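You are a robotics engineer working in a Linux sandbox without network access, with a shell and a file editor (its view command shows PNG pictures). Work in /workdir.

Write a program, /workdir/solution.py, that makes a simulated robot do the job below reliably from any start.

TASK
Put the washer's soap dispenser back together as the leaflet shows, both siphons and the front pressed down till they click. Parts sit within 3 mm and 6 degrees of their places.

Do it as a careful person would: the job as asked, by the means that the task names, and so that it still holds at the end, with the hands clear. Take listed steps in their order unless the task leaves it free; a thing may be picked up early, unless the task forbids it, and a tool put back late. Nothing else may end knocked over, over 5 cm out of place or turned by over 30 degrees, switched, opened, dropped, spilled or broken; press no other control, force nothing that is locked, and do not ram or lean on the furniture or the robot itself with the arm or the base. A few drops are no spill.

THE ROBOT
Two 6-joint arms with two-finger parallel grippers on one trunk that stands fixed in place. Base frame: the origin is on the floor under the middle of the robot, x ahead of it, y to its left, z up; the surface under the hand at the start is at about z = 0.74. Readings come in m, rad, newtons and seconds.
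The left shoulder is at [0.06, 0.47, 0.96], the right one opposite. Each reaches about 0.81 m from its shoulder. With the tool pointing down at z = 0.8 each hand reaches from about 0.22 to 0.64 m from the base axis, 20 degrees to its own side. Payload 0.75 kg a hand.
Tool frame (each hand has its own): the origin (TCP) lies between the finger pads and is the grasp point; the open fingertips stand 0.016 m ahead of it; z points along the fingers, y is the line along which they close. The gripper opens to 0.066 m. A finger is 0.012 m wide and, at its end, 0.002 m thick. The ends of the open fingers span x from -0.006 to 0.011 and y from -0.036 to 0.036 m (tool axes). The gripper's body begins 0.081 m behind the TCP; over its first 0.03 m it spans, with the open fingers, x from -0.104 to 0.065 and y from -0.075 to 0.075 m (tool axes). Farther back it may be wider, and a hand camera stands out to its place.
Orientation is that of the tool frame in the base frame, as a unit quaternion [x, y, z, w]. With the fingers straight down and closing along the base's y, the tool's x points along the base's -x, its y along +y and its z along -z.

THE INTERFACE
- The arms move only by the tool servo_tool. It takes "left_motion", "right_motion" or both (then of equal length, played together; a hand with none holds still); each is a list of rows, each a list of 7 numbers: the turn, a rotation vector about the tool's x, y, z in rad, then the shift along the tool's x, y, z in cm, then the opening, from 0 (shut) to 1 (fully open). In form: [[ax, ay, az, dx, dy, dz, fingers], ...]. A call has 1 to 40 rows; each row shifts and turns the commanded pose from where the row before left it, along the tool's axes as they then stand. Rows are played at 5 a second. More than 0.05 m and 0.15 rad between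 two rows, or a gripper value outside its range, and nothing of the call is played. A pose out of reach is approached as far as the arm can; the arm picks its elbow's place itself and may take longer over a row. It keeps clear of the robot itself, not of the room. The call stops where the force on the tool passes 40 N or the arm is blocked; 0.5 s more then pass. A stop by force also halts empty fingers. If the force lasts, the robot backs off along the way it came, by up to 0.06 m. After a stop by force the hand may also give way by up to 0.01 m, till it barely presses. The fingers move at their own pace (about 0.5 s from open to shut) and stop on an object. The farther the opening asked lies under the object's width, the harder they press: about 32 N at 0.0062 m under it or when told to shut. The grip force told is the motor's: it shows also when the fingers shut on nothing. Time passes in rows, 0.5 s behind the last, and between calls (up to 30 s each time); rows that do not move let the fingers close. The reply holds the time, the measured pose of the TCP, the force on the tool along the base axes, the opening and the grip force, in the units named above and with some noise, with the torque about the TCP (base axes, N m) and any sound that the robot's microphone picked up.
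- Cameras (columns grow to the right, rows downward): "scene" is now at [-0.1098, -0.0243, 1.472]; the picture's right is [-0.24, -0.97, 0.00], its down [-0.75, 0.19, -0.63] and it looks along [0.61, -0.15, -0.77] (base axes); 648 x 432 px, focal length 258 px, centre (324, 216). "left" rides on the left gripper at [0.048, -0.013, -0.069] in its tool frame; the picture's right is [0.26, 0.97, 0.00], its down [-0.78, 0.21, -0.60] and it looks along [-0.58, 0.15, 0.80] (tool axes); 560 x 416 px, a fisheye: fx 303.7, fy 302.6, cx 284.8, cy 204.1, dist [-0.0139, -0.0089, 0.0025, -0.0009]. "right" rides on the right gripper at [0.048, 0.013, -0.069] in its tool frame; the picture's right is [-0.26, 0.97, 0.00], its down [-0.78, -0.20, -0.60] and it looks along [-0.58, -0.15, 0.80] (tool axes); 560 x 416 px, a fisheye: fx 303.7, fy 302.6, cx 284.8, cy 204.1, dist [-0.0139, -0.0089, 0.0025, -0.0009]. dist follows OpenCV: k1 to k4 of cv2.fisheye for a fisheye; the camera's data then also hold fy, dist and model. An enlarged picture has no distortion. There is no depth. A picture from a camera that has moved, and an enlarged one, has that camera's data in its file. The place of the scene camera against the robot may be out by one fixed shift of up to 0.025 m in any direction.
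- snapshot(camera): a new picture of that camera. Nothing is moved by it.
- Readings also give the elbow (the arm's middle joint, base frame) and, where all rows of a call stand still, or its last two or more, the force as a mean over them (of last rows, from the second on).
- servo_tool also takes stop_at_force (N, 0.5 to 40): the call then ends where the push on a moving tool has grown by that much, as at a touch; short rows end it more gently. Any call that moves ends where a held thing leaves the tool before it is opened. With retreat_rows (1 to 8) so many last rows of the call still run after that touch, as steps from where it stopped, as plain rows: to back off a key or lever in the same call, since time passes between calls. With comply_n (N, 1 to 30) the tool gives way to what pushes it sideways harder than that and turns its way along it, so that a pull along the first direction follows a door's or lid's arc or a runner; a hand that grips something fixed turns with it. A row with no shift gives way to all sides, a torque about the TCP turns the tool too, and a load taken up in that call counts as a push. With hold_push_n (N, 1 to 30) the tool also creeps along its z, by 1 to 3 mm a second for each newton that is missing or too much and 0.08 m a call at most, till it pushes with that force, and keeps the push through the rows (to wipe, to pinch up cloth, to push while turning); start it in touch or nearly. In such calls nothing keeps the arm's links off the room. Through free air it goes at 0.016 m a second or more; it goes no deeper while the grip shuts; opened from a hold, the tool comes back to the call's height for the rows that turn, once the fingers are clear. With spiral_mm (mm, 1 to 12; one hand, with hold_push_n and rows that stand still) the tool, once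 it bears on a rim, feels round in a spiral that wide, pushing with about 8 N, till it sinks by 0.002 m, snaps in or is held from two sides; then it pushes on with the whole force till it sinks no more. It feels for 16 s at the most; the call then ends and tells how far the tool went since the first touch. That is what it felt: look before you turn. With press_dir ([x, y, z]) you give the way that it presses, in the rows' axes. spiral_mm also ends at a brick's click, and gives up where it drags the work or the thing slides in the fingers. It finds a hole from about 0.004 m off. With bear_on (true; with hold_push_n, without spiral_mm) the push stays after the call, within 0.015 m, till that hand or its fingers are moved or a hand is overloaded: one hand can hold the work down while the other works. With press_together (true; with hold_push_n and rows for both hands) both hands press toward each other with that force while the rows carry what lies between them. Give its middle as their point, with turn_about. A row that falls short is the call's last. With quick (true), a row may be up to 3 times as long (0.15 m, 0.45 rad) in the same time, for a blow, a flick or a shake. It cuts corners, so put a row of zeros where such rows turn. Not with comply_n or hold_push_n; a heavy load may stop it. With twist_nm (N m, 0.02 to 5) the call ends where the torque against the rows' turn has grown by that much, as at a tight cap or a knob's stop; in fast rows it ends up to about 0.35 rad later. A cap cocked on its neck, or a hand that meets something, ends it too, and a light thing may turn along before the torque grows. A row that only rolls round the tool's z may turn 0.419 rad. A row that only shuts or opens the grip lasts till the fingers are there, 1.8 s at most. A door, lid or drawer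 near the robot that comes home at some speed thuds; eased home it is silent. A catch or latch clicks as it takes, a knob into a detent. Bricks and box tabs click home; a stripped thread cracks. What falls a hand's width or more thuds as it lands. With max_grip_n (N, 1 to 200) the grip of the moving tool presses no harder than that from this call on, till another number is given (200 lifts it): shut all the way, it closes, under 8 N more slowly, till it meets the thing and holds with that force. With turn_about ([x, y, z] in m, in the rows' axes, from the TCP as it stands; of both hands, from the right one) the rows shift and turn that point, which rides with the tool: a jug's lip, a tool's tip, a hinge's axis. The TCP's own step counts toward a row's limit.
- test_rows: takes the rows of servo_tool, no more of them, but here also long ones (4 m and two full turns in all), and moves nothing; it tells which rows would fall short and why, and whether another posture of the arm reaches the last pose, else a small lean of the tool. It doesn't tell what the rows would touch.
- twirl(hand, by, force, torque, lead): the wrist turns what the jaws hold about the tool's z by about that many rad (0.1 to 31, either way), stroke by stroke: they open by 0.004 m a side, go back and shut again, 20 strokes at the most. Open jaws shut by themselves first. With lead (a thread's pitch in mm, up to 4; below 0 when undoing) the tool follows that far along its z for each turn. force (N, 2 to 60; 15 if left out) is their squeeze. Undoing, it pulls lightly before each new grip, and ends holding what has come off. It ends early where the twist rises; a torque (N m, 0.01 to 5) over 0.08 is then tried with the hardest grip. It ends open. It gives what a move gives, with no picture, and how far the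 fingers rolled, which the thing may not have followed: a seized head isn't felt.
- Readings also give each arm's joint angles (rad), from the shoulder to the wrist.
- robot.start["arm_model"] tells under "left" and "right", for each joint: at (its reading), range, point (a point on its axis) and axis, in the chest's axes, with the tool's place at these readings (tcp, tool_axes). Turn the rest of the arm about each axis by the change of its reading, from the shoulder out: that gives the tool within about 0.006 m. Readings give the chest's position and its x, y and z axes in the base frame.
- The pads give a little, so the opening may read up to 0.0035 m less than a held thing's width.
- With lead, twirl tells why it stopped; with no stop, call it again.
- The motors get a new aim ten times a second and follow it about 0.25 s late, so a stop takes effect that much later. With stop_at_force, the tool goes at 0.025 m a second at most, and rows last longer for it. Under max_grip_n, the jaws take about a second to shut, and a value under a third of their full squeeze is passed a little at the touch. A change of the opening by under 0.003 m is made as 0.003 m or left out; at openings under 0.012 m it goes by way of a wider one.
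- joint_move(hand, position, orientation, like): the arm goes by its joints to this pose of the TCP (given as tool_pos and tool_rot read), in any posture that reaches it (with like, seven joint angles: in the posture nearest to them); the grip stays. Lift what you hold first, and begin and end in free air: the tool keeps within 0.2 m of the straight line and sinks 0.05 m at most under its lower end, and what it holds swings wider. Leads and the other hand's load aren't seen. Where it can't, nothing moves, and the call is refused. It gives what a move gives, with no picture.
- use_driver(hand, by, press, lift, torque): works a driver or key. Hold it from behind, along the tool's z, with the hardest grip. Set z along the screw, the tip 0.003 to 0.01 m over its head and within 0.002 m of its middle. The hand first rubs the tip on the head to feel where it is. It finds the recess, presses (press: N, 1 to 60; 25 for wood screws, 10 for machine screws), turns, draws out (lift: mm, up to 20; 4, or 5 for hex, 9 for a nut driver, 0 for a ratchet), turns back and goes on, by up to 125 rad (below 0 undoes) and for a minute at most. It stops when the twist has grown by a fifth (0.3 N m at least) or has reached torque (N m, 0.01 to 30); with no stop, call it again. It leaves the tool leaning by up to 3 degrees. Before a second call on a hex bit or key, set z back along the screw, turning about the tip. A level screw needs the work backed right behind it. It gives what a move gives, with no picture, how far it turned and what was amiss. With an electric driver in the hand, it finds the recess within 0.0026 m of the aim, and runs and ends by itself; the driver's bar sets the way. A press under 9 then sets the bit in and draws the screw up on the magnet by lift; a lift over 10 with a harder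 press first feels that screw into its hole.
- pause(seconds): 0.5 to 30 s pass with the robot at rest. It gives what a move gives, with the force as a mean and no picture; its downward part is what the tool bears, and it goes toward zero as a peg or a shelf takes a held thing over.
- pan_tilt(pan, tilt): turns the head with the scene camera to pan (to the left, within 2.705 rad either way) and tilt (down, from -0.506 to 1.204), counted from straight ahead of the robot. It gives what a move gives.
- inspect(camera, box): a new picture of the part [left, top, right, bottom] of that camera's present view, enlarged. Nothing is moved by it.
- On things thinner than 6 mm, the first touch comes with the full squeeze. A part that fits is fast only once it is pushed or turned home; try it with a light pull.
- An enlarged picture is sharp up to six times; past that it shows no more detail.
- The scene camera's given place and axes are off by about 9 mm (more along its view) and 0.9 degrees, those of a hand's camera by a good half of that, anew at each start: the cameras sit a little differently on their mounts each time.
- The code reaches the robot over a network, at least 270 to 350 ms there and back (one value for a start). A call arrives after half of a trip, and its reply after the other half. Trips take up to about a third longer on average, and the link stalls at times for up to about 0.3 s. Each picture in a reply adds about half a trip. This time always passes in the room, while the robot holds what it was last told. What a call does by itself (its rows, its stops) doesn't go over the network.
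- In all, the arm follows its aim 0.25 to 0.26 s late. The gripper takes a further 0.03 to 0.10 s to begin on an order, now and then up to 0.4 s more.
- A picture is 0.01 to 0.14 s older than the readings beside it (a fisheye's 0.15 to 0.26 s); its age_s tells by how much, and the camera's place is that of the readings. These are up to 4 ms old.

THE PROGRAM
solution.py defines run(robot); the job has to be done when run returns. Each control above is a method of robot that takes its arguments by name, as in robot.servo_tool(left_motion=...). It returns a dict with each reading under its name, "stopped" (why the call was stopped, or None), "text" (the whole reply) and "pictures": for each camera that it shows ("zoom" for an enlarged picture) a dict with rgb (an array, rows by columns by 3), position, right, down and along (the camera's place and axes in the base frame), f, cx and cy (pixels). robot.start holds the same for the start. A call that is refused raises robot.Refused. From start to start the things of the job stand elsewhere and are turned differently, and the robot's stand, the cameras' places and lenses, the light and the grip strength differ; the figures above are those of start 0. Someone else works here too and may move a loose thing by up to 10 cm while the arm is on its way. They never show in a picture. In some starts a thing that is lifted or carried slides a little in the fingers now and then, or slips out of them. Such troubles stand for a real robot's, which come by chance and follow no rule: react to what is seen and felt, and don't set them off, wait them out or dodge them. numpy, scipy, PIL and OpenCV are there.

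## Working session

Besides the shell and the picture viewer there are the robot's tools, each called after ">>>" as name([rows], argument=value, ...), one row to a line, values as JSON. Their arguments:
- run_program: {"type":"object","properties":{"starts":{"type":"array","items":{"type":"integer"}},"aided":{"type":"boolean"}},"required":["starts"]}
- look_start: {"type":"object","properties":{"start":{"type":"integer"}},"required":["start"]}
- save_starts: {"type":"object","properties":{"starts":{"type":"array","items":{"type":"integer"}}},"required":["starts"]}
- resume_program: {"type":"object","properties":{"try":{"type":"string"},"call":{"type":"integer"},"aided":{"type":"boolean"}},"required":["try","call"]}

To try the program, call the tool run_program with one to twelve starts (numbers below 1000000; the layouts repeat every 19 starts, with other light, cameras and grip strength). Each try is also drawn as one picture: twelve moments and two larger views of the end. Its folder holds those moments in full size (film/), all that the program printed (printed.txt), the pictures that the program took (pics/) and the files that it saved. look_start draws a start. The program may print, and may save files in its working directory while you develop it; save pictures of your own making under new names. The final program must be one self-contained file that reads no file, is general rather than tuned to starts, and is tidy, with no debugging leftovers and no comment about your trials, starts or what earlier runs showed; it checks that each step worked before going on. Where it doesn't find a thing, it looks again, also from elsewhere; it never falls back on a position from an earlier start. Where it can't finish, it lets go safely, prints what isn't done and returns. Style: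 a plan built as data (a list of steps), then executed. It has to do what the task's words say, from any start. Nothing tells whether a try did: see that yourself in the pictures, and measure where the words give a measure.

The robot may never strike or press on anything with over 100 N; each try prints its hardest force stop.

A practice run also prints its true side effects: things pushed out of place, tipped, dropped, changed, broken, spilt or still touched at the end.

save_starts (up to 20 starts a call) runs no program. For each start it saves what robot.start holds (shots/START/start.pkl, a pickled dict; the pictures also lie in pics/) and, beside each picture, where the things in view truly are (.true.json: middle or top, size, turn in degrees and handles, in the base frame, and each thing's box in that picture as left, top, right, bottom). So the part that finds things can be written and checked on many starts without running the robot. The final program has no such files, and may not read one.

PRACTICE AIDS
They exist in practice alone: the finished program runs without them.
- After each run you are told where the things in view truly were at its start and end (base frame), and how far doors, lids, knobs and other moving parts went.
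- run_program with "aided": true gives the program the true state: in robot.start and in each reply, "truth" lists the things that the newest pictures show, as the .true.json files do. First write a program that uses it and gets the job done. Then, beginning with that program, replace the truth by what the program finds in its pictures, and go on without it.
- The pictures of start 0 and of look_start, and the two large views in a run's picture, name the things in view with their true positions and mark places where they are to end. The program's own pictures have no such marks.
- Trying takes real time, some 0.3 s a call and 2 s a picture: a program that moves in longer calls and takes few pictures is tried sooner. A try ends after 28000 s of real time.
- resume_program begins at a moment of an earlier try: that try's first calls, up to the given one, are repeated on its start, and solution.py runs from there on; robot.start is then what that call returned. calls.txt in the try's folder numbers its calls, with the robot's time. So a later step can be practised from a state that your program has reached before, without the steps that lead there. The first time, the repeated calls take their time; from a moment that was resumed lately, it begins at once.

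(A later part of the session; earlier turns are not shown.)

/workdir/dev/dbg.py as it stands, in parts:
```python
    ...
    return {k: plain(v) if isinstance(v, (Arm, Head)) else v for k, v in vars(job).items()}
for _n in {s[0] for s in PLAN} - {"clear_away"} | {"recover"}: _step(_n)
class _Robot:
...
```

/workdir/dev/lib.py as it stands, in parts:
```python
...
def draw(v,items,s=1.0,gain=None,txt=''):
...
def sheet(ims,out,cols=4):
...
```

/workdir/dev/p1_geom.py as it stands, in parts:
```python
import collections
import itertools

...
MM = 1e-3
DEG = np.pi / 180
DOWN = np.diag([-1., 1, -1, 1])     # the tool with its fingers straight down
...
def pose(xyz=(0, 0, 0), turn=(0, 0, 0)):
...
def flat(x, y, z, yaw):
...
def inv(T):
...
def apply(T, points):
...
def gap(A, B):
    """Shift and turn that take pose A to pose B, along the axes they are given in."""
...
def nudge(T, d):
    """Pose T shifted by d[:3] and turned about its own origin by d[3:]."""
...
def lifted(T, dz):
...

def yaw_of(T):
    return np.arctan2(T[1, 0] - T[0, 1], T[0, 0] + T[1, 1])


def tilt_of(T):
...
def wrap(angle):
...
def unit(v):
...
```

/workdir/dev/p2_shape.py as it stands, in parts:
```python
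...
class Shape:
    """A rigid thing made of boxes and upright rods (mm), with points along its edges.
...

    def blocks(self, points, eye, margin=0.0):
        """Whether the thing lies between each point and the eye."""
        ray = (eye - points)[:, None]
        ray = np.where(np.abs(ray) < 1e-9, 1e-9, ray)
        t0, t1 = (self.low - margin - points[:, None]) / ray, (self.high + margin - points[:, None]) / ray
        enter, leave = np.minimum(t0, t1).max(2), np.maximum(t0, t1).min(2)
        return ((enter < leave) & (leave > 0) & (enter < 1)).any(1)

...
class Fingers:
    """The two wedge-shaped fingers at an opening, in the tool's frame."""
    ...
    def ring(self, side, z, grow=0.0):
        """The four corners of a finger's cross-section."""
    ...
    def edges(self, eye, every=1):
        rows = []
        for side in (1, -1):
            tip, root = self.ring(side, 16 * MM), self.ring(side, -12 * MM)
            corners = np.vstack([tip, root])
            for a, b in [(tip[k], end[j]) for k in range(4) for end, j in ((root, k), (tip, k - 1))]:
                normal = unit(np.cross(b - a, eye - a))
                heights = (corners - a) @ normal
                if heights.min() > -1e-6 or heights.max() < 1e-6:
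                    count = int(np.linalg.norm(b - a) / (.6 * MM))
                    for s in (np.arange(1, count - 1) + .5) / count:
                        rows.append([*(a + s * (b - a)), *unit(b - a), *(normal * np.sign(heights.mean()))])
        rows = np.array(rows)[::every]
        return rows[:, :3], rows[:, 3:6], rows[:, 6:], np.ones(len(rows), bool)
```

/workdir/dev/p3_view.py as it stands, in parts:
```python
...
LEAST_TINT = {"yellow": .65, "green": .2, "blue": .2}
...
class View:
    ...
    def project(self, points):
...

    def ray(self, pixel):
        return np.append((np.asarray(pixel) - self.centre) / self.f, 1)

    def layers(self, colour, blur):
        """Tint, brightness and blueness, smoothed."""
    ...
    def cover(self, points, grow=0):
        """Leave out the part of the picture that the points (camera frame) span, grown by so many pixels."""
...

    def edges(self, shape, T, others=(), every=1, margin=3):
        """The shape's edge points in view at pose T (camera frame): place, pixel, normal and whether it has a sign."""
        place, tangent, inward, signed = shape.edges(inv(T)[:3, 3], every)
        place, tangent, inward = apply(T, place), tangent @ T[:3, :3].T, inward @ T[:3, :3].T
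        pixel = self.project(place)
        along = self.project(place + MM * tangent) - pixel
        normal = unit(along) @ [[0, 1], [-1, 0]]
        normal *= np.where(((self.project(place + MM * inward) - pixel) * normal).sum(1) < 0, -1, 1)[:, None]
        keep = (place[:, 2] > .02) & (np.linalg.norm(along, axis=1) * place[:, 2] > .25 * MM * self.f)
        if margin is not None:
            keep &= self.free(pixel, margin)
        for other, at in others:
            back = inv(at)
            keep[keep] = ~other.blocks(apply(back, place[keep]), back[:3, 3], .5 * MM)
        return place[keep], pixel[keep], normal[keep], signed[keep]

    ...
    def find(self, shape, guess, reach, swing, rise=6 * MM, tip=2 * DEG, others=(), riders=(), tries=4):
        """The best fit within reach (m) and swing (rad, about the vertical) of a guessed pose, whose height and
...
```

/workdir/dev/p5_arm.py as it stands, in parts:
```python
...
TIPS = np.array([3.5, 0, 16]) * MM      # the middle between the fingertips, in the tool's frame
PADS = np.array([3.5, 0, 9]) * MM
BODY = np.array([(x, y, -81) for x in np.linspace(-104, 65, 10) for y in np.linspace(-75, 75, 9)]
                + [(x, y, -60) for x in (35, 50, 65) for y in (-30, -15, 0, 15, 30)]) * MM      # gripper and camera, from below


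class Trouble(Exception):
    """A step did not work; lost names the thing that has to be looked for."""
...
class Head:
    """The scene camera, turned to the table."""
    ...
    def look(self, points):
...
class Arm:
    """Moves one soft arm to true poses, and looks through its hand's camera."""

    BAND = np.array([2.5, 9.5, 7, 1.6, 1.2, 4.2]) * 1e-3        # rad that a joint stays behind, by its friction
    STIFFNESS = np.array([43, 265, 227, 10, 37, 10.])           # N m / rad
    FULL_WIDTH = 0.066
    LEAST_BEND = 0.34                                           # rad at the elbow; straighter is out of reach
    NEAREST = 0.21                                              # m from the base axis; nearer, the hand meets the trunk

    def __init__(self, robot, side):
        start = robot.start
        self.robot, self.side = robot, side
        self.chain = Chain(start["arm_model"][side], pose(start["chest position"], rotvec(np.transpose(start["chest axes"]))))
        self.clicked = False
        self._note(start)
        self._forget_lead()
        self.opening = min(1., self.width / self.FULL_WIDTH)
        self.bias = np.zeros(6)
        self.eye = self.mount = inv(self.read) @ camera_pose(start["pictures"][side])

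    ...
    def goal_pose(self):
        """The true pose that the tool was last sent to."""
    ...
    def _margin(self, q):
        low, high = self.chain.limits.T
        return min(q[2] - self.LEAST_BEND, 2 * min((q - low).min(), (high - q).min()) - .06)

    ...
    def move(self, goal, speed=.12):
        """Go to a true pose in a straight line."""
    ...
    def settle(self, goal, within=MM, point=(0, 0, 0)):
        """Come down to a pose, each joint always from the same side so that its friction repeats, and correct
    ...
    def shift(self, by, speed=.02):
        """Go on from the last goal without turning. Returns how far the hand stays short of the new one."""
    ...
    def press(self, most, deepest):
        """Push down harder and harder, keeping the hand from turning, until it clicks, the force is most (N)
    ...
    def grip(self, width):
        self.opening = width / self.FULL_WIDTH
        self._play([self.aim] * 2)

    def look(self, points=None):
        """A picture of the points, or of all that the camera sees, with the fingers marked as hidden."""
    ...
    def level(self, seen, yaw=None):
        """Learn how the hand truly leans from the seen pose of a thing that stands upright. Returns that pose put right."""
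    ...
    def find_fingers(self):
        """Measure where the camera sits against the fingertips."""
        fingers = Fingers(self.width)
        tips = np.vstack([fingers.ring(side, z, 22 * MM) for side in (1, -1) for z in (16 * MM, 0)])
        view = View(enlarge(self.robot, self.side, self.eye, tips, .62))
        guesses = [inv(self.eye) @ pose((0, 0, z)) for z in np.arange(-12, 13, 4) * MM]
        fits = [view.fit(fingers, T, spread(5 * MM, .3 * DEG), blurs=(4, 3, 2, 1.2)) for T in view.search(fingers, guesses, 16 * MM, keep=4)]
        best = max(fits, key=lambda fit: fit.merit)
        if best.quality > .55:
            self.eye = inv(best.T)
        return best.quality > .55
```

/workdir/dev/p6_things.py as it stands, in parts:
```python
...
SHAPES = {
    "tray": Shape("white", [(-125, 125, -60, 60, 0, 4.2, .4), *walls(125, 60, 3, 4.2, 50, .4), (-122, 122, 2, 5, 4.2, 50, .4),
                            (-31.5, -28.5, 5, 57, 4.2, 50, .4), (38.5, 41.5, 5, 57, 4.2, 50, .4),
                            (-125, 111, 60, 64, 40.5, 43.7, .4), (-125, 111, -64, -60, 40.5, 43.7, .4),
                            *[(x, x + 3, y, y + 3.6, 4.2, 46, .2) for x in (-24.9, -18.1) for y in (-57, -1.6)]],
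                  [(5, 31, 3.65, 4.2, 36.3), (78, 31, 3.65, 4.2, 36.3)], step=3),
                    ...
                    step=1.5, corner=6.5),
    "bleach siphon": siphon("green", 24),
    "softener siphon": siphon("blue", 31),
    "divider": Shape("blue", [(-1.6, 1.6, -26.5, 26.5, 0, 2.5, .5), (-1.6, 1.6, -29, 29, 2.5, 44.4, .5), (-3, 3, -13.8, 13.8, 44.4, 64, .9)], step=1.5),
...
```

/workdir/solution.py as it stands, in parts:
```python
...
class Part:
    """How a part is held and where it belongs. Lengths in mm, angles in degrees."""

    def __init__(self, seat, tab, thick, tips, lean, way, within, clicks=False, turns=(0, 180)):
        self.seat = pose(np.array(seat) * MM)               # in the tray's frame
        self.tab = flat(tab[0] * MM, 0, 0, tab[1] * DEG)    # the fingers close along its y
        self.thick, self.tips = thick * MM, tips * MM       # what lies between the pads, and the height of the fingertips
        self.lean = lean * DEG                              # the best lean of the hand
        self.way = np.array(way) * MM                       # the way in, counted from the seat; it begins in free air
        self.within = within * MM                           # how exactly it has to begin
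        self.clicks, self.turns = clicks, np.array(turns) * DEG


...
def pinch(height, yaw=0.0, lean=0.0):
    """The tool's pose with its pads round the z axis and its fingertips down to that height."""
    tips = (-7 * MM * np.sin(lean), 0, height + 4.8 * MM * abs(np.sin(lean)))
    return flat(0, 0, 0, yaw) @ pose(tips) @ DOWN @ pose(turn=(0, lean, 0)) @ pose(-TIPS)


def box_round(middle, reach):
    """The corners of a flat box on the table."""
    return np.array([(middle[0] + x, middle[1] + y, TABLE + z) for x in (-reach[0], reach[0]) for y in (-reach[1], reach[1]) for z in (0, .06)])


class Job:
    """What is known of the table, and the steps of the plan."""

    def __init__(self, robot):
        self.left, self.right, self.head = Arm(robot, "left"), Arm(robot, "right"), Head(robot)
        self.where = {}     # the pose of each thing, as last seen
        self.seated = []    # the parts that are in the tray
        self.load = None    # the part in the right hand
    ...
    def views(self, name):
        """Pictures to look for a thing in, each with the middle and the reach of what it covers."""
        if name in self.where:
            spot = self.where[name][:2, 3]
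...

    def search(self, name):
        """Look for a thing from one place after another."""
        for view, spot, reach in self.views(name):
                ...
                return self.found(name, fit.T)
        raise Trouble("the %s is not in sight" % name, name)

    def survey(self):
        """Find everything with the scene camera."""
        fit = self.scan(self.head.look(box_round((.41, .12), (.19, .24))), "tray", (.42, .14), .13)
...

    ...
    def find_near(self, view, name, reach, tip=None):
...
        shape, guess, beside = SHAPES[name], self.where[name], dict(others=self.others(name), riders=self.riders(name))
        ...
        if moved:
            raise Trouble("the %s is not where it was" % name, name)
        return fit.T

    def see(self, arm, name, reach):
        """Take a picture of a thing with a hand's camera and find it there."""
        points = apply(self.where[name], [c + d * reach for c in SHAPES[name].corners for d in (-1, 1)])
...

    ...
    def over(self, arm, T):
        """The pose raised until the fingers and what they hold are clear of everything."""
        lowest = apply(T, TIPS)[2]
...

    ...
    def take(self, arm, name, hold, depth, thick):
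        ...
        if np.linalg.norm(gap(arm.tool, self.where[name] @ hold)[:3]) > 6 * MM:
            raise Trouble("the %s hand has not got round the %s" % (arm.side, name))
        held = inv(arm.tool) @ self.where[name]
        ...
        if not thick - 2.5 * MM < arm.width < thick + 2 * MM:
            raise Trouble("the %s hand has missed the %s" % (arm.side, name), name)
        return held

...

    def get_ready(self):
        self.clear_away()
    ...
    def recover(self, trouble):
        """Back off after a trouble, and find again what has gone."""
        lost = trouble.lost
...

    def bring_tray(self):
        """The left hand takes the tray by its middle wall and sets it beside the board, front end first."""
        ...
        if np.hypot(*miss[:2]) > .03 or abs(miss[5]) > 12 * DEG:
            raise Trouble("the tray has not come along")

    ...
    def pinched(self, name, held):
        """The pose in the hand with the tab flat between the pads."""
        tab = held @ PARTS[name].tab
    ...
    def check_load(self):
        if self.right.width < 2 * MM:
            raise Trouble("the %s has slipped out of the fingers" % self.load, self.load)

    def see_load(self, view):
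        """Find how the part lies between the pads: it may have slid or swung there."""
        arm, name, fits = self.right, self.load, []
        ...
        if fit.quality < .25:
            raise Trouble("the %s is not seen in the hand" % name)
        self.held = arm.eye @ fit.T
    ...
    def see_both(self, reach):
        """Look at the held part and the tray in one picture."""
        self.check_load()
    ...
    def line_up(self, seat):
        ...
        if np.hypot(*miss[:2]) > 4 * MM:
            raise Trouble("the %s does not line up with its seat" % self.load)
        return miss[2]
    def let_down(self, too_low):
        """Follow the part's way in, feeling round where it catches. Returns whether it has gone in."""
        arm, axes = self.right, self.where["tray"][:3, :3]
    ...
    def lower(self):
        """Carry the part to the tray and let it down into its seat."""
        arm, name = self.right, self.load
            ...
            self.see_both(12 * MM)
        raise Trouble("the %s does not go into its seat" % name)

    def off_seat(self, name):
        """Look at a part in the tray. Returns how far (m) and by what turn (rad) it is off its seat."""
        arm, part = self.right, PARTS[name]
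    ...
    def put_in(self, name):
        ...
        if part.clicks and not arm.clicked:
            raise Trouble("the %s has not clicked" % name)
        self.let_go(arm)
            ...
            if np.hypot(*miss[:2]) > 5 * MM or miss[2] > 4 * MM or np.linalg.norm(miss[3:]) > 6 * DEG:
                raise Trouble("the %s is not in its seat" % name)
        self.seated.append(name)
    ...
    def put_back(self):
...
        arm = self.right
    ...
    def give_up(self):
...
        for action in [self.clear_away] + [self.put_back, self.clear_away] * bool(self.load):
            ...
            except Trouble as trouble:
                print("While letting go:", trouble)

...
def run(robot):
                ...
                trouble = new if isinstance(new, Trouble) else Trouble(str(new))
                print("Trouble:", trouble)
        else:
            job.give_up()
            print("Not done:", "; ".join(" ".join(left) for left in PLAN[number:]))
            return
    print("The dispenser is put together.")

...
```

```bash
cd /workdir/dev; python3 - <<'E'
def edit(f, *pairs):
    s=open(f).read()
    for a,b in pairs:
        assert s.count(a)==1,(f,a,s.count(a))
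        s=s.replace(a,b)
    open(f,'w').write(s)
edit('p1_geom.py',("import itertools","import functools\nimport itertools"),
("""def yaw_of(T):""","""def aligned(old, new):
    \"\"\"The turn that takes the directions old to the directions new.\"\"\"
    return pose(turn=Rotation.align_vectors(new, old)[0].as_rotvec())


def yaw_of(T):"""))
edit('p2_shape.py',
("""    def blocks(self, points""","""    def meets(self, other, at, margin=0.0):
        \"\"\"Whether another shape, at that pose in this one's frame, comes within the margin.\"\"\"
        return any(a.holds(apply(T, np.vstack([b.point, b.corners])), margin).any() for a, b, T in ((self, other, at), (other, self, inv(at))))

    def bottom(self, T):
        return apply(T, self.corners)[:, 2].min()

    def blocks(self, points"""),
("""        return rows[:, :3], rows[:, 3:6], rows[:, 6:], np.ones(len(rows), bool)
""","""        return rows[:, :3], rows[:, 3:6], rows[:, 6:], np.ones(len(rows), bool)


@functools.lru_cache(None)
def gripper(opening):
    \"\"\"The room that a hand needs: its fingers as stairs of boxes, then its camera, body and wrist with some to spare.\"\"\"
    boxes = [(25, 77, -42, 42, -70, -48, .1), (-114, 77, -85, 85, -125, -70, .1), (-55, 55, -55, 55, -230, -125, .1)]
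    steps = np.array([16, 13, 9, 3, -6, -20, -42, -70]) * MM
    for side, (front, back) in itertools.product((1, -1), zip(steps, steps[1:])):
        corners = np.vstack([Fingers(opening).ring(side, z) for z in (front, back)]) / MM
        boxes.append((*np.c_[corners.min(0), corners.max(0)].ravel(), .1))
    return Shape("black", boxes, step=5)
"""))
edit('p3_view.py',
("""    def edges(self, shape, T""","""    def patches(self, colour):
        \"\"\"The middles of the patches of a colour, the largest first.\"\"\"
        mask = (self.layers(colour, 2)[..., 0] > LEAST_TINT[colour] + .1) & (self.hidden == 0)
        _, _, stats, middles = cv2.connectedComponentsWithStats(cv2.morphologyEx(mask.astype(np.uint8), cv2.MORPH_OPEN, np.ones((7, 7))))
        return middles[1:][np.argsort(-stats[1:, cv2.CC_STAT_AREA])]

    def spot(self, pixel, height):
        \"\"\"The point at that height that shows at the pixel.\"\"\"
        eye, ray = self.camera[:3, 3], self.camera[:3, :3] @ np.append((pixel - self.centre) / self.f, 1)
        return eye + ray * (height - eye[2]) / ray[2]

    def edges(self, shape, T"""),
("""    def ray(self, pixel):
        return np.append((np.asarray(pixel) - self.centre) / self.f, 1)

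""",""))
edit('p5_arm.py',
("""BODY = np.array([(x, y, -81) for x in np.linspace(-104, 65, 10) for y in np.linspace(-75, 75, 9)]
                + [(x, y, -60) for x in (35, 50, 65) for y in (-30, -15, 0, 15, 30)]) * MM      # gripper and camera, from below
""",""),
("""    LEAST_BEND = 0.34                                           # rad at the elbow; straighter is out of reach
""","""    LEAST_BEND = 0.34                                           # rad at the elbow and the wrist
"""),
("return min(q[2] - self.LEAST_BEND, 2 * min(","return min(min(q[2], q[4]) - self.LEAST_BEND, 2 * min("),
("self.opening = width / self.FULL_WIDTH\n        self._play","self.opening = min(1., width / self.FULL_WIDTH)\n        self._play"),
("""        self.eye = self.mount =""","""        self.sureness = 0.
        self.eye = self.mount ="""),
("""        guesses = [inv(self.eye) @ pose((0, 0, z)) for z in np.arange(-12, 13, 4) * MM]""","""        guesses = [inv(self.eye) @ pose((0, 0, z)) for z in np.arange(-16, 17, 4) * MM]"""),
("16 * MM, keep=4)]","22 * MM, keep=12)]"),
("""        if best.quality > .55:
            self.eye = inv(best.T)
        return best.quality > .55""","""        if best.quality > max(.55, self.sureness):
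            self.eye, self.sureness = inv(best.T), best.quality"""))
E
cat > p7_job.py <<'E'


class Part:
    """How a part is held and where it belongs. Lengths in mm, angles in degrees."""

    def __init__(self, seat, tab, thick, tips, lean, way, within, spots, clicks=False, turns=(0, 180)):
        self.seat = pose(np.array(seat) * MM)               # in the tray's frame
        self.tab = flat(tab[0] * MM, 0, 0, tab[1] * DEG)    # the fingers close along its y
        self.thick, self.tips = thick * MM, tips * MM       # what lies between the pads, and the height of the fingertips
        self.lean = lean * DEG                              # the best lean of the hand
        self.way = np.array(way) * MM                       # the way in, counted from the seat; it begins in free air
        self.within = within * MM                           # how exactly it has to begin
        self.clicks, self.turns = clicks, np.array(turns) * DEG
        # Where else to take it once it has toppled: a point, the axis that the fingers close along, what lies between them.
        self.spots = [(pose(np.array(point) * MM, ACROSS[axis]), span * MM) for point, axis, span in spots]


def straight(*heights):
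    return [(0, 0, z) for z in heights]


ACROSS = {"x": (0, 0, np.pi / 2), "y": (0, 0, 0), "z": (np.pi / 2, 0, 0)}
BY_THE_BODY = ([((x, 0, z), "y", 45) for x in (-28, 0, 28) for z in (9, 20)]
               + [((x, y, 20), "z", 40) for x in (-30, 30) for y in (-19, 19)] + [((x, 0, 20), "z", 40) for x in (-38, 38)])
BY_THE_STEM = [((0, 0, z), axis, 14) for z in (9, 17) for axis in "xy"]
BY_THE_EDGES = [((0, 0, z), "y", 58) for z in (12, 22)] + [((0, y, 16), "x", 3.2) for y in (-21, 0, 21)]
BY_A_HOOK = [((-12, y, 45), "y", 26.4) for y in (-43.1, 43.1)]

# The front goes down outside the wall, comes up against it, and feels from side to side for its hooks to drop in.
HOOK_ON = [(4, 0, 53), (4, 0, 39), (-2, 0, 27), (-2.5, 0, 18), (-3, 2.5, 17.5), (-3.5, -2.5, 17), (-3.5, 0, 16), (-3.5, 0, 8), (-3.5, 0, 0)]

PARTS = {
    "insert": Part((-76.75, 31, 4.2), (0, 90), 6, 41, -20, straight(49, 37, 25, 12, 0), 1.3, BY_THE_BODY),
    "bleach siphon": Part((5, 31, 7), (0, 0), 6, 39, -15, straight(32.5, 22, 11, 0), .9, BY_THE_STEM, clicks=True),
    "softener siphon": Part((78, 31, 7), (0, 0), 6, 39, -15, straight(32.5, 22, 11, 0), .9, BY_THE_STEM, clicks=True),
    "divider": Part((-20, -27.5, 4.2), (0, 0), 27.6, 46.5, -15, straight(49, 37, 25, 12, 0), 1.1, BY_THE_EDGES),
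    "front": Part((130.3, 0, 0), (4, 90), 18, 59, 0, HOOK_ON, 1.3, BY_A_HOOK, clicks=True, turns=(0,)),
}


# ---------------------------------------------------------------- the job

TABLE = 0.74
CLEAR = TABLE + .108                # a height that is clear of everything on the table
GAPE = 18 * MM                      # how much wider than a thing the fingers open to take it
FEEL = [(0, 0), (1.5, 0), (0, 1.5), (-1.5, 0), (0, -1.5), (3, 0), (0, 3), (-3, 0), (0, -3), (3, 0), (0, 0)]     # mm
PARK = {"left": flat(.42, .33, 1.02, 0) @ DOWN, "right": flat(.42, -.38, 1.02, 0) @ DOWN}
MEETING = (.38, -.02, .97)          # where one hand passes a part to the other
UP = np.array([0, 0, 1.])

# A way to take a thing: the tool's pose and the direction that it comes from, both in the thing's frame.
Grip = collections.namedtuple("Grip", "arm hold up thick by_tab")


def pinch(height, yaw=0.0, lean=0.0):
    """The tool's pose with its pads round the z axis and its fingertips down to that height."""
    tips = (-7 * MM * np.sin(lean), 0, height + 4.8 * MM * abs(np.sin(lean)))
    return flat(0, 0, 0, yaw) @ pose(tips) @ DOWN @ pose(turn=(0, lean, 0)) @ pose(-TIPS)


def opening(thick):
    return min(thick + GAPE, Arm.FULL_WIDTH)


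def box_round(middle, reach):
    """The corners of a flat box on the table."""
    return np.array([(middle[0] + x, middle[1] + y, TABLE + z) for x in (-reach[0], reach[0]) for y in (-reach[1], reach[1]) for z in (0, .06)])


def lying(name):
    """Turns that topple a part, spread over the ways in which it can lie."""
    if name == "front":
        return [pose(turn=(0, side * np.pi / 2, 0)) for side in (1, -1)]
    return [pose(turn=(0, tilt, 0)) @ flat(0, 0, 0, yaw) for tilt in np.array([25, 47, 67, 90, 115, 143, 170]) * DEG
            for yaw in np.linspace(0, np.pi, 2 * int(3.6 * np.sin(tilt) + .5), endpoint=False)]


def best(options):
    return max(options, key=lambda option: option[0], default=(None, None))[1]


class Job:
    """What is known of the table, and the steps of the plan."""

    def __init__(self, robot):
        self.left, self.right, self.head = Arm(robot, "left"), Arm(robot, "right"), Head(robot)
        self.where = {}     # the pose of each thing, as last seen
        self.board = None   # and of the draining board
        self.seated = []    # the parts that are in the tray
        self.load = None    # the part in a hand
        self.grip = None    # how it was taken
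        self.held = None    # its pose in the tool's frame
        self.picked = None  # its pose where it was picked up

    def other_arm(self, arm):
        return self.left if arm is self.right else self.right

    def carries(self, arm):
        return bool(self.load) and arm is self.grip.arm

    def loose(self):
        return [name for name in PARTS if name not in self.seated + [self.load]]

    # ---- looking

    def others(self, name):
        """The things that may hide the named one or be in the way."""
        return [(SHAPES[other], T) for other, T in self.where.items() if other not in [name] + self.seated * (name == "tray")]

    def riders(self, name):
        return [(SHAPES[part], PARTS[part].seat) for part in self.seated if name == "tray"]

    def found(self, name, T):
        self.where[name] = T
        if name == "tray":
            self.where.update({part: T @ PARTS[part].seat for part in self.seated})

    def scan(self, view, name, middle, reach):
        """The best fit of a thing within reach of a spot: upright and turned any way, or else toppled."""
        shape = SHAPES[name]
        if name == "tray":
            return view.find(shape, flat(*middle, TABLE, 0), reach, np.pi, rise=.03, tip=DEG, riders=self.riders(name), tries=6)
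        tray = [(SHAPES["tray"], self.where["tray"])]
        fits = [view.find(shape, flat(*middle, TABLE + 4 * MM, yaw), reach, np.pi / 2, 5 * MM, (4 if name == "insert" else 1) * DEG, tray, tries=6)
                for yaw in (np.pi / 2, -np.pi / 2)[:3 - len(PARTS[name].turns)]]
        upright = max(fits, key=lambda fit: fit.merit)
        if upright.quality > .7:
            return upright
        pixels = [None]
        if shape.colour in LEAST_TINT:
            pixels = [pixel for pixel in view.patches(shape.colour) if np.abs(view.spot(pixel, TABLE)[:2] - middle).max() < reach + .05][:2]
        fits = [upright._replace(merit=1.1 * upright.merit)]
        for pixel, turn in itertools.product(pixels, lying(name)):
            height = TABLE + 6 * MM - shape.bottom(turn @ pose(-shape.middle))
            spot, near = ((*middle, height), reach) if pixel is None else (view.spot(pixel, height), 20 * MM)
            fits.append(view.find(shape, pose(spot) @ turn @ pose(-shape.middle), near, np.pi, 15 * MM, 10 * DEG, tray, tries=2))
        return max(fits, key=lambda fit: fit.merit)

    def views(self, name):
        """Pictures to look for a thing in, each with the middle and the reach of what it covers."""
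        if name in self.where:
            spot = self.where[name][:2, 3]
            yield self.head.look(box_round(spot, .13 + SHAPES[name].bounds[1, [0, 0]] / 2)), spot, .13
        for spot in ((.4, 0), (.4, -.3), (.4, .3)):
            yield self.head.look(box_round(spot, (.22, .24))), spot, .2
        for arm, spot in ((self.right, (.38, -.35)), (self.right, (.38, -.1)), (self.left, (.38, .15))):
            if not self.carries(arm):
                arm.move(flat(spot[0] - .08, spot[1], TABLE + .22, 0) @ DOWN)
                view = arm.look()
                arm.move(PARK[arm.side])
                yield view, spot, .16

    def search(self, name):
        """Look for a thing from one place after another."""
        for view, spot, reach in self.views(name):
            for other, T in self.where.items():
                if other not in (name, "tray") and name != "tray":
                    view.cover(apply(inv(view.camera) @ T, SHAPES[other].corners), 2)
            fit = self.scan(view, name, spot, reach)
            if fit.quality > .5:
                return self.found(name, fit.T)
        raise Trouble("the %s is not in sight" % name, name)

    def survey(self):
        """Find everything with the scene camera."""
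        fit = self.scan(self.head.look(box_round((.41, .12), (.19, .24))), "tray", (.42, .14), .13)
        self.found("tray", fit.T) if fit.quality > .55 else self.search("tray")
        tray = self.where["tray"]
        self.head.shift[2] += TABLE - tray[2, 3]
        self.found("tray", flat(*tray[:2, 3], TABLE, yaw_of(tray)))
        view = self.head.look(box_round((.4, -.27), (.18, .29)))
        self.board = view.find(SHAPES["board"], flat(.4, -.27, TABLE, -np.pi / 2), .12, .4, tip=DEG).T
        for name in PARTS:
            fit = self.scan(view, name, (.4, -.13 if name == "insert" else -.3), .2)
            self.found(name, fit.T) if fit.quality > .5 else self.search(name)
            view.cover(apply(inv(view.camera) @ self.where[name], SHAPES[name].corners), 2)

    def align_head(self, offset):
        """A hand has found a part that far from where the scene camera put it: the same goes for the others."""
        if np.linalg.norm(offset) < 40 * MM:
            self.head.shift, self.board = self.head.shift + offset, nudge(self.board, offset)
            self.where.update({name: nudge(self.where[name], offset) for name in self.loose()})

    def find_near(self, view, name, reach, tip=None):
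        """Find a thing in a hand's picture within reach of where it was last seen, unless it shows better farther off."""
        shape, guess, beside = SHAPES[name], self.where[name], (self.others(name), self.riders(name))
        fit = view.find(shape, guess, reach, min(8 * DEG, 4 * reach), min(reach / 2, 12 * MM), tip or min(4 * DEG, 2.6 * reach),
                        *beside, tries=8 if reach > 20 * MM else 4)
        if fit.quality < .55:
            far = view.find(shape, guess, .1, 30 * DEG, 8 * MM, 2 * DEG, *beside)
            fit = far if far.merit > 1.25 * fit.merit else fit
        if fit.quality < (.3 if name == "tray" else .4) or np.abs(gap(guess, fit.T)[:3]).max() > 1.3 * reach + 10 * MM:
            raise Trouble("the %s is not where it was" % name, name)
        return fit.T

    def see(self, arm, name, reach, tip=None):
        """Take a picture of a thing with a hand's camera and find it there."""
        points = apply(self.where[name], [c + d * reach for c in SHAPES[name].corners for d in (-1, 1)])
        return self.find_near(arm.look(None if name == "tray" else points), name, reach, tip)

    # ---- moving

    def over(self, arm, T):
        """The pose raised until the fingers and what they hold are clear of everything."""
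        lowest = min(apply(T, TIPS)[2], SHAPES[self.load].bottom(T @ self.held) if self.carries(arm) else np.inf)
        return lifted(T, max(0, CLEAR - lowest))

    def rise(self, arm):
        goal = self.over(arm, arm.tool)
        if goal[2, 3] > arm.tool[2, 3] + 5 * MM:
            arm.move(goal, .06)

    def before(self, name, grip, spare):
        """The tool's pose for a grip, drawn back until the fingertips are that far from the thing."""
        depth = (SHAPES[name].corners @ grip.up).max() - apply(grip.hold, TIPS) @ grip.up
        return self.where[name] @ pose(grip.up * (depth + spare)) @ grip.hold

    def take(self, name, grip):
        """Come up to a thing, led by the hand's camera, and shut the fingers on it. Returns its pose in the hand."""
        arm, side = grip.arm, grip.arm.side
        arm.grip(opening(grip.thick))
        try:
            for _ in range(4):
                arm.settle(self.before(name, grip, 5 * MM), .8 * MM, PADS)
                self.found(name, self.see(arm, name, 10 * MM))
                up, to_go = self.where[name][:3, :3] @ grip.up, gap(arm.tool, self.where[name] @ grip.hold)[:3]
                if np.linalg.norm(np.cross(to_go, up)) < 1.5 * MM:
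                    break
            arm.shift(up * (to_go @ up))
        except Trouble as trouble:
            raise Trouble(str(trouble), name)
        self.found(name, self.see(arm, name, 5 * MM))
        if np.linalg.norm(gap(arm.tool, self.where[name] @ grip.hold)[:3]) > 6 * MM:
            raise Trouble("the %s hand has not got round the %s" % (side, name))
        held = inv(arm.tool) @ self.where[name]
        arm.grip(0)
        if abs(arm.width - grip.thick) > 2.2 * MM + .06 * grip.thick:
            raise Trouble("the %s hand has missed the %s" % (side, name), name)
        return held

    def let_go(self, arm):
        arm.grip(arm.width + 15 * MM)
        if self.carries(arm):
            self.load = None
        self.rise(arm)

    def park(self, arm):
        """Move a hand out of the way, opening it first unless it carries a part."""
        if arm.opening == 0 and not self.carries(arm):
            self.let_go(arm)
        self.rise(arm)
        if np.linalg.norm(gap(arm.tool, PARK[arm.side])[:3]) > .03:
            arm.move(PARK[arm.side])

    def clear_away(self):
        for arm in sorted((self.left, self.right), key=self.carries):
            self.park(arm)

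    def get_ready(self):
        """Park the hands and find the fingers in their cameras, if need be against another background."""
        self.clear_away()
        for arm in (self.left, self.right):
            arm.find_fingers()
            for back in (.13, .18):
                if arm.sureness < .72:
                    arm.move(nudge(PARK[arm.side], np.array([-back, 0, -back / 2])))
                    arm.find_fingers()
            if not arm.sureness:
                raise Trouble("the %s hand's fingers are not seen" % arm.side)
        self.clear_away()

    def recover(self, trouble):
        """Back off after a trouble, and find again what has gone."""
        lost = [trouble.lost]
        if self.load:
            arm, name = self.grip.arm, self.load
            arm.grip(0)
            if arm.clicked and PARTS[name].clicks:
                self.load = None
                self.seated.append(name)
            elif arm.width < 2 * MM:
                self.where[name], self.load, lost = arm.tool @ self.held, None, lost + [name]
        self.clear_away()
        for name in ["tray"] + self.loose():
            if name in lost:
                self.search(name)

    # ---- the tray

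    def bring_tray(self):
        """Take the tray by its middle wall and set it beside the board, front end first."""
        self.clear_away()
        arm, tray = self.right if self.carries(self.left) else self.left, self.where["tray"]
        loose = [(SHAPES[name], self.where[name]) for name in self.loose()]
        edge = max(apply(T, shape.corners)[:, 1].max() for shape, T in loose + [(SHAPES["board"], self.board)])
        spin, goal = (.35, edge + .16), flat(.372, max(.02, edge + .076), TABLE, np.pi)
        holds = [pose((8 * MM, 3.5 * MM, 0)) @ pinch((43.5 if self.seated else 32) * MM, yaw) for yaw in (0, np.pi)]
        stops = [flat(*spin, TABLE, yaw) for yaw in (yaw_of(tray), np.pi) if abs(wrap(yaw_of(tray) - np.pi)) > 5 * DEG] + [goal]
        hold = max(holds, key=lambda hold: min(.5, *(arm.room(T @ hold) for T in [tray] + stops)) - .05 * abs(wrap(yaw_of(goal @ hold @ DOWN) + .8)))
        arm.move(self.over(arm, tray @ hold))
        self.found("tray", arm.level(self.see(arm, "tray", 45 * MM), yaw_of(tray)))
        offset = (self.where["tray"] - tray)[:3, 3]
        hold = inv(self.take("tray", Grip(arm, hold, UP, 3 * MM, False)))
        for T in [self.where["tray"]] + [nudge(T, np.array([0, offset[1], self.where["tray"][2, 3] - TABLE])) for T in stops]:
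            arm.move(lifted(T @ hold, 8 * MM), .1)
            self.found("tray", T)
        arm.move(lifted(T @ hold, -MM), .03)
        self.clear_away()
        self.search("tray")
        miss = gap(nudge(self.where["tray"], offset), T)
        if np.hypot(*miss[:2]) > .04 or abs(miss[5]) > 12 * DEG:
            raise Trouble("the tray has not come along")

    # ---- choosing a grip

    def room(self, arm, T):
        return min(arm.room(lifted(T, dz)) for dz in (0, CLEAR - TABLE))

    def seat_for(self, name, arm, hold):
        """The way round in its seat (tray's frame) that leaves the arm most room with that hold, and that room."""
        seats = [PARTS[name].seat @ flat(0, 0, 0, turn) for turn in PARTS[name].turns]
        return max(((self.room(arm, self.where["tray"] @ seat @ hold), seat) for seat in seats), key=lambda option: option[0])

    def tab_grips(self, name, arm):
        """The grips on a part's tab with which the arm reaches its seat, each with its worth."""
        part = PARTS[name]
        for yaw, lean in itertools.product((0, np.pi), np.arange(-35, 11, 5) * DEG):
            hold = part.tab @ pinch(part.tips, yaw, lean)
            room = self.seat_for(name, arm, hold)[0]
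            if room > 0:
                yield min(room, .3) - .2 * abs(lean - part.lean) - 2 * (lean - part.lean) ** 2, Grip(arm, hold, UP, part.thick, True)

    def other_grips(self, name, arm):
        """The grips from above on a toppled part, with the fingertips no lower than just on the table."""
        shape, T = SHAPES[name], self.where[name]
        for (spot, thick), roll, flip in itertools.product(PARTS[name].spots, np.arange(0, 360, 12) * DEG, (0, np.pi)):
            tool = T @ spot @ pose(turn=(0, roll, 0)) @ flat(0, 0, 0, flip) @ pose(-PADS)
            if tool[2, 2] < -.7:
                hand = gripper(opening(thick))
                sunk = max(0, shape.bottom(T) - 1.5 * MM - hand.bottom(tool))
                hold = inv(T) @ lifted(tool, sunk)
                if sunk < 6.5 * MM and not any(shape.meets(gripper(width), hold, MM) for width in (opening(thick), thick + 7 * MM)):
                    yield -1 - tool[2, 2] - 40 * sunk, Grip(arm, hold, -hold[:3, 2], thick, False)

    def reachable(self, name, grips):
        """Those of the grips that can be had where the part lies, marked down where the hand comes near other things."""
        shape, T = SHAPES[name], self.where[name]
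        for worth, grip in grips:
            tool, hand = T @ grip.hold, gripper(opening(grip.thick))
            room = self.room(grip.arm, tool) if tool[2, 2] < -.7 and hand.bottom(tool) > shape.bottom(T) - 2 * MM else -1
            if room > 0:
                near = sum(any(other.meets(hand, inv(at) @ tool, margin) for other, at in self.others(name)) for margin in (-2 * MM, 2 * MM))
                yield worth + min(room, .3) - .4 * near - .3 * (grip.arm is self.left), grip

    def meeting(self, name, first):
        """The pose in which to hold out a part taken with the first grip, and the other hand's grip on its tab."""
        giver, taker, options = first.arm, self.other_arm(first.arm), []
        for worth, second in self.tab_grips(name, taker):
            if not gripper(first.thick).meets(gripper(opening(second.thick)), inv(first.hold) @ second.hold, 4 * MM):
                a, b = first.hold[:3, 2], second.hold[:3, 2]
                facing = aligned([unit(a - b), unit(a + b)], [(0, 1 if giver is self.right else -1, 0), -UP]) @ pose(-first.hold[:3, 3])
                for turn in itertools.product((0, .3, -.3), (0, .4, -.4), (0,)):
                    T = pose(MEETING, turn) @ facing
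                    room = min(giver.room(T @ first.hold), taker.room(T @ second.hold))
                    if room > .1:
                        options.append((worth + min(room, .5) - .1 * np.abs(turn).sum(), (T, second)))
        return best(options)

    def choose(self, name):
        """The best grip on a part: by its tab, or else one that leaves the tab free for the other hand."""
        arms = (self.right, self.left)
        options = list(self.reachable(name, [option for arm in arms for option in self.tab_grips(name, arm)]))
        if tilt_of(self.where[name]) > 25 * DEG:
            others = self.reachable(name, [option for arm in arms for option in self.other_grips(name, arm)])
            others = sorted(others, key=lambda option: -option[0])[:24]
            options += itertools.islice(((worth, grip) for worth, grip in others if self.meeting(name, grip)), 1)
        return best(options)

    # ---- a part

    def pinched(self, name, held):
        """The pose in the hand with the tab flat between the pads."""
        tab = held @ PARTS[name].tab
        across = tab[:3, 1] * np.sign(tab[1, 1])
        held = pose(PADS, np.cross(across, [0, 1, 0])) @ pose(-PADS) @ held
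        return nudge(held, np.array([0, -(held @ PARTS[name].tab)[1, 3], 0]))

    def check_load(self):
        if self.grip.arm.width < 2 * MM:
            raise Trouble("the %s has slipped out of the fingers" % self.load)

    def see_load(self, view):
        """Find how the part lies between the pads: it may have slid or swung there."""
        arm, name, fits = self.grip.arm, self.load, []
        for drop, swing in itertools.product((0, 6 * MM, 12 * MM), (0, -9 * DEG, 9 * DEG)):
            slip = pose(PADS + drop * -arm.tool[2, :3], (0, swing, 0)) @ pose(-PADS)
            start = inv(arm.eye) @ self.pinched(name, slip @ self.held)
            lever = np.eye(6)
            lever[:3, 3:] = np.cross(apply(inv(arm.eye), PADS) - start[:3, 3], np.eye(3))
            axes = np.kron(np.eye(2), arm.eye[:3, :3]) @ lever
            belief = axes.T @ np.diag(np.array([3 * MM, .7 * MM, 3 * MM, .7 * DEG, 5 * DEG, .7 * DEG]) ** -2.) @ axes
            fits.append(view.fit(SHAPES[name], start, belief, [(SHAPES["tray"], inv(view.camera) @ self.where["tray"])]))
            if fits[0].quality > .65:
                break
        fit = max(fits, key=lambda fit: fit.quality + .08 * (fit is fits[0]))
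        if fit.quality < .25:
            raise Trouble("the %s is not seen in the hand" % name)
        self.held = arm.eye @ fit.T
        self.where[name] = arm.tool @ self.held

    def see_both(self, reach):
        """Look at the held part and the tray in one picture."""
        self.check_load()
        arm, first = self.grip.arm, reach > 20 * MM
        view = arm.look()
        self.see_load(view)
        tray = self.find_near(view, "tray", reach, (3 if first else .4) * DEG)
        self.found("tray", arm.level(tray) if first else tray)

    def approach(self, name, grip):
        """Look at a part from some way off, on the way to a grip. Returns how far it is from where it was thought."""
        arm, guess = grip.arm, self.where[name]
        arm.grip(opening(grip.thick))
        arm.move(self.over(arm, self.before(name, grip, 42 * MM)))
        self.found(name, self.see(arm, name, 35 * MM, (4 if tilt_of(guess) < 10 * DEG else 8) * DEG))
        return gap(guess, self.where[name])

    def hold(self, name, grip):
        held = self.take(name, grip)
        self.load, self.grip, self.held = name, grip, self.pinched(name, held) if grip.by_tab else held
        grip.arm.clicked = False

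    def fetch(self, name):
        """Take a part from the table and lift it."""
        grip = self.choose(name)
        if grip is None and tilt_of(self.where[name]) < 25 * DEG:
            self.bring_tray()
            grip = self.choose(name)
        if grip is None:
            raise Trouble("no hand can take the %s where it lies" % name, name)
        self.park(self.other_arm(grip.arm))
        offset, seen = self.approach(name, grip), self.where[name]
        if tilt_of(seen) < 10 * DEG:
            self.align_head(offset[:3] * [1, 1, 0])
            self.found(name, seen)
        elif np.linalg.norm(offset[3:]) > 6 * DEG:
            grip = self.choose(name) or grip
            self.park(self.other_arm(grip.arm))
            self.approach(name, grip)
        self.hold(name, grip)
        self.picked = self.where[name]
        self.rise(grip.arm)
        self.check_load()

    def hand_over(self):
        """Hold a part that had toppled out to the other hand, which takes it by its tab."""
        name, giver = self.load, self.grip.arm
        plan = self.meeting(name, self.grip._replace(hold=inv(self.held)))
        if plan is None:
            raise Trouble("the other hand cannot take over the %s" % name)
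        giver.move(lifted(giver.tool, max(0, MEETING[2] - 40 * MM - giver.tool[2, 3])))
        giver.move(plan[0] @ inv(self.held))
        self.check_load()
        self.found(name, giver.tool @ self.held)
        self.approach(name, plan[1])
        self.hold(name, plan[1])
        self.let_go(giver)
        giver.shift(-70 * MM * giver.tool[:3, 2], .06)
        self.park(giver)

    def line_up(self, seat):
        """Hold the part where its way in begins. Returns how much too low it is."""
        arm, part = self.grip.arm, PARTS[self.load]
        start = pose(part.way[0]) @ seat
        for higher in (12 * MM, 0, 0, 0, 0):
            goal = lifted(self.where["tray"] @ start, higher) @ inv(self.held)
            arm.settle(goal, 3 * MM if higher else .7 * part.within, self.held[:3, 3])
            self.see_both((9 if higher else 6) * MM)
            miss = gap(arm.tool @ self.held, self.where["tray"] @ start)
            if not higher and np.hypot(*miss[:2]) < part.within and np.linalg.norm(miss[3:]) < 1.5 * DEG:
                break
        if np.hypot(*miss[:2]) > 4 * MM:
            raise Trouble("the %s does not line up with its seat" % self.load)
        return miss[2]

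    def let_down(self, too_low):
        """Follow the part's way in, feeling round where it catches. Returns whether it has gone in."""
        arm, axes = self.grip.arm, self.where["tray"][:3, :3]
        steps = np.diff(PARTS[self.load].way, axis=0)
        steps[0, 2] += too_low
        for step, after in zip(steps, [*steps[1:], None]):
            short = arm.shift(axes @ step)[2]
            if short < -4 * MM and (after is None or after[2] < -2 * MM):
                for aside in np.diff(FEEL, axis=0) * MM:
                    short = arm.shift(axes @ [*aside, 0])[2]
                    if short > -2.5 * MM:
                        break
                else:
                    return arm.clicked or after is None and short > -7 * MM
        return True

    def lower(self):
        """Carry the part to the tray and let it down into its seat."""
        arm, name = self.grip.arm, self.load
        if self.seat_for(name, arm, inv(self.held))[0] < 0:
            self.bring_tray()
        seat = self.seat_for(name, arm, inv(self.held))[1]
        aside = np.array([0, 50 * MM * np.sign(arm.chain.shoulder[1]), 0])
        arm.move(self.over(arm, nudge(self.where["tray"] @ seat @ inv(self.held), aside)))
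        self.see_both(30 * MM)
        arm.move(self.over(arm, self.where["tray"] @ seat @ inv(self.held)))
        for _ in range(4):
            too_low, top = self.line_up(seat), arm.tool[2, 3]
            if self.let_down(too_low):
                return self.check_load()
            arm.shift([0, 0, top + 10 * MM - arm.goal_pose[2, 3]])
            self.see_both(12 * MM)
        raise Trouble("the %s does not go into its seat" % name)

    def off_seat(self, name):
        """Look at a part in the tray. Returns how far (m) and by what turn (rad) it is off its seat."""
        arm, part = self.grip.arm, PARTS[name]
        self.found("tray", arm.level(self.see(arm, "tray", 14 * MM)))
        self.found(name, self.see(arm, name, 14 * MM))
        return min((gap(self.where["tray"] @ part.seat @ flat(0, 0, 0, turn), self.where[name]) for turn in part.turns),
                   key=lambda miss: abs(miss[5]))

    def put_in(self, name):
        """Fetch a part and set it into its seat, where it has to click or to be seen in place."""
        if name in self.seated:
            return
        if not self.load:
            self.fetch(name)
        if not self.grip.by_tab:
            self.hand_over()
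        self.lower()
        arm, part = self.grip.arm, PARTS[name]
        self.where[name] = arm.tool @ self.held
        arm.press(34 if part.clicks else 4, 10 * MM)
        if part.clicks and not arm.clicked:
            raise Trouble("the %s has not clicked" % name)
        self.let_go(arm)
        if not part.clicks:
            miss = self.off_seat(name)
            if np.hypot(*miss[:2]) > 5 * MM or miss[2] > 4 * MM or np.linalg.norm(miss[3:]) > 6 * DEG:
                raise Trouble("the %s is not in its seat" % name)
        self.seated.append(name)
        self.found("tray", self.where["tray"])

    def put_back(self):
        """Set the part in the hand down where it was picked up."""
        arm = self.grip.arm
        goal = self.picked @ inv(self.held) if self.room(arm, self.picked @ inv(self.held)) > 0 else None
        if goal is None:
            goal = PARK[arm.side]
            goal = lifted(goal, TABLE + 6 * MM - SHAPES[self.load].bottom(goal @ self.held))
        arm.move(self.over(arm, goal))
        arm.settle(lifted(goal, 40 * MM))
        for _ in range(8):
            if arm.shift([0, 0, -5 * MM])[2] < -3 * MM:
                break
        self.let_go(arm)

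    def give_up(self):
        """Leave the hands empty and clear."""
        for action in [self.clear_away] + [self.put_back, self.clear_away] * bool(self.load):
            try:
                action()
            except Trouble as trouble:
                print("While letting go:", trouble)


PLAN = [
    ("get_ready",),
    ("survey",),
    ("bring_tray",),
    ("put_in", "insert"),
    ("put_in", "bleach siphon"),
    ("put_in", "softener siphon"),
    ("put_in", "divider"),
    ("put_in", "front"),
    ("clear_away",),
]
TRIES = 6


def run(robot):
    job = Job(robot)
    for number, (step, *things) in enumerate(PLAN):
        trouble = None
        for _ in range(TRIES):
            try:
                if trouble:
                    job.recover(trouble)
                getattr(job, step)(*things)
                break
            except (Trouble, robot.Refused) as new:
                trouble = new if isinstance(new, Trouble) else Trouble(str(new))
                print("Trouble:", trouble)
        else:
            job.give_up()
            print("Not done:", "; ".join(" ".join(left) for left in PLAN[number:]))
            return
    print("The dispenser is put together.")
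E
cat > t23.py <<'E'
"""any-pose scan on stored head views"""
from lib import *
import sys,time
ims=[]
for run,n,name in (('026_start16',77,'bleach siphon'),('026_start17',44,'insert'),('026_start17',47,'insert')):
    v,c,it=views(run)[n]; job=object.__new__(Job); job.where={'tray':flat(.371,.022,.74,np.pi)}; job.seated=[]
    t=time.time(); F=job.scan(v,name,c[0][1][:2,3],.13); t=time.time()-t
    print(run,n,'q%.2f m%.1f'%(F.quality,F.merit),apply(F.T,SHAPES[name].middle)*1e3,'tilt',tilt_of(F.T)/DEG,'bottom',SHAPES[name].bottom(F.T),'%.1fs'%t,len(lying(name)))
    s=3 if n!=47 else .9
    im=draw(v,[(SHAPES[name],inv(v.camera)@F.T)],s); px=(v.project(apply(inv(v.camera)@F.T,SHAPES[name].middle))*s).astype(int)
    ims.append(np.pad(im,((250,250),(250,250),(0,0)))[px[1]:px[1]+500,px[0]:px[0]+500])
sheet(ims,'/tmp/a.jpg',3)
E
python3 t23.py
```

```text
026_start16 77 q0.69 m8.3 [ 330.69 -248.55  758.97] tilt 62.64488145791772 bottom 0.7400215838642671 2.7s 36
026_start17 44 q0.73 m10.5 [ 395.59 -158.63  792.08] tilt 28.952188374271135 bottom 0.7439840659150364 4.9s 36
026_start17 47 q0.51 m5.6 [ 389.88 -152.34  786.86] tilt 51.62223150538627 bottom 0.7302494649110312 27.4s 36
```

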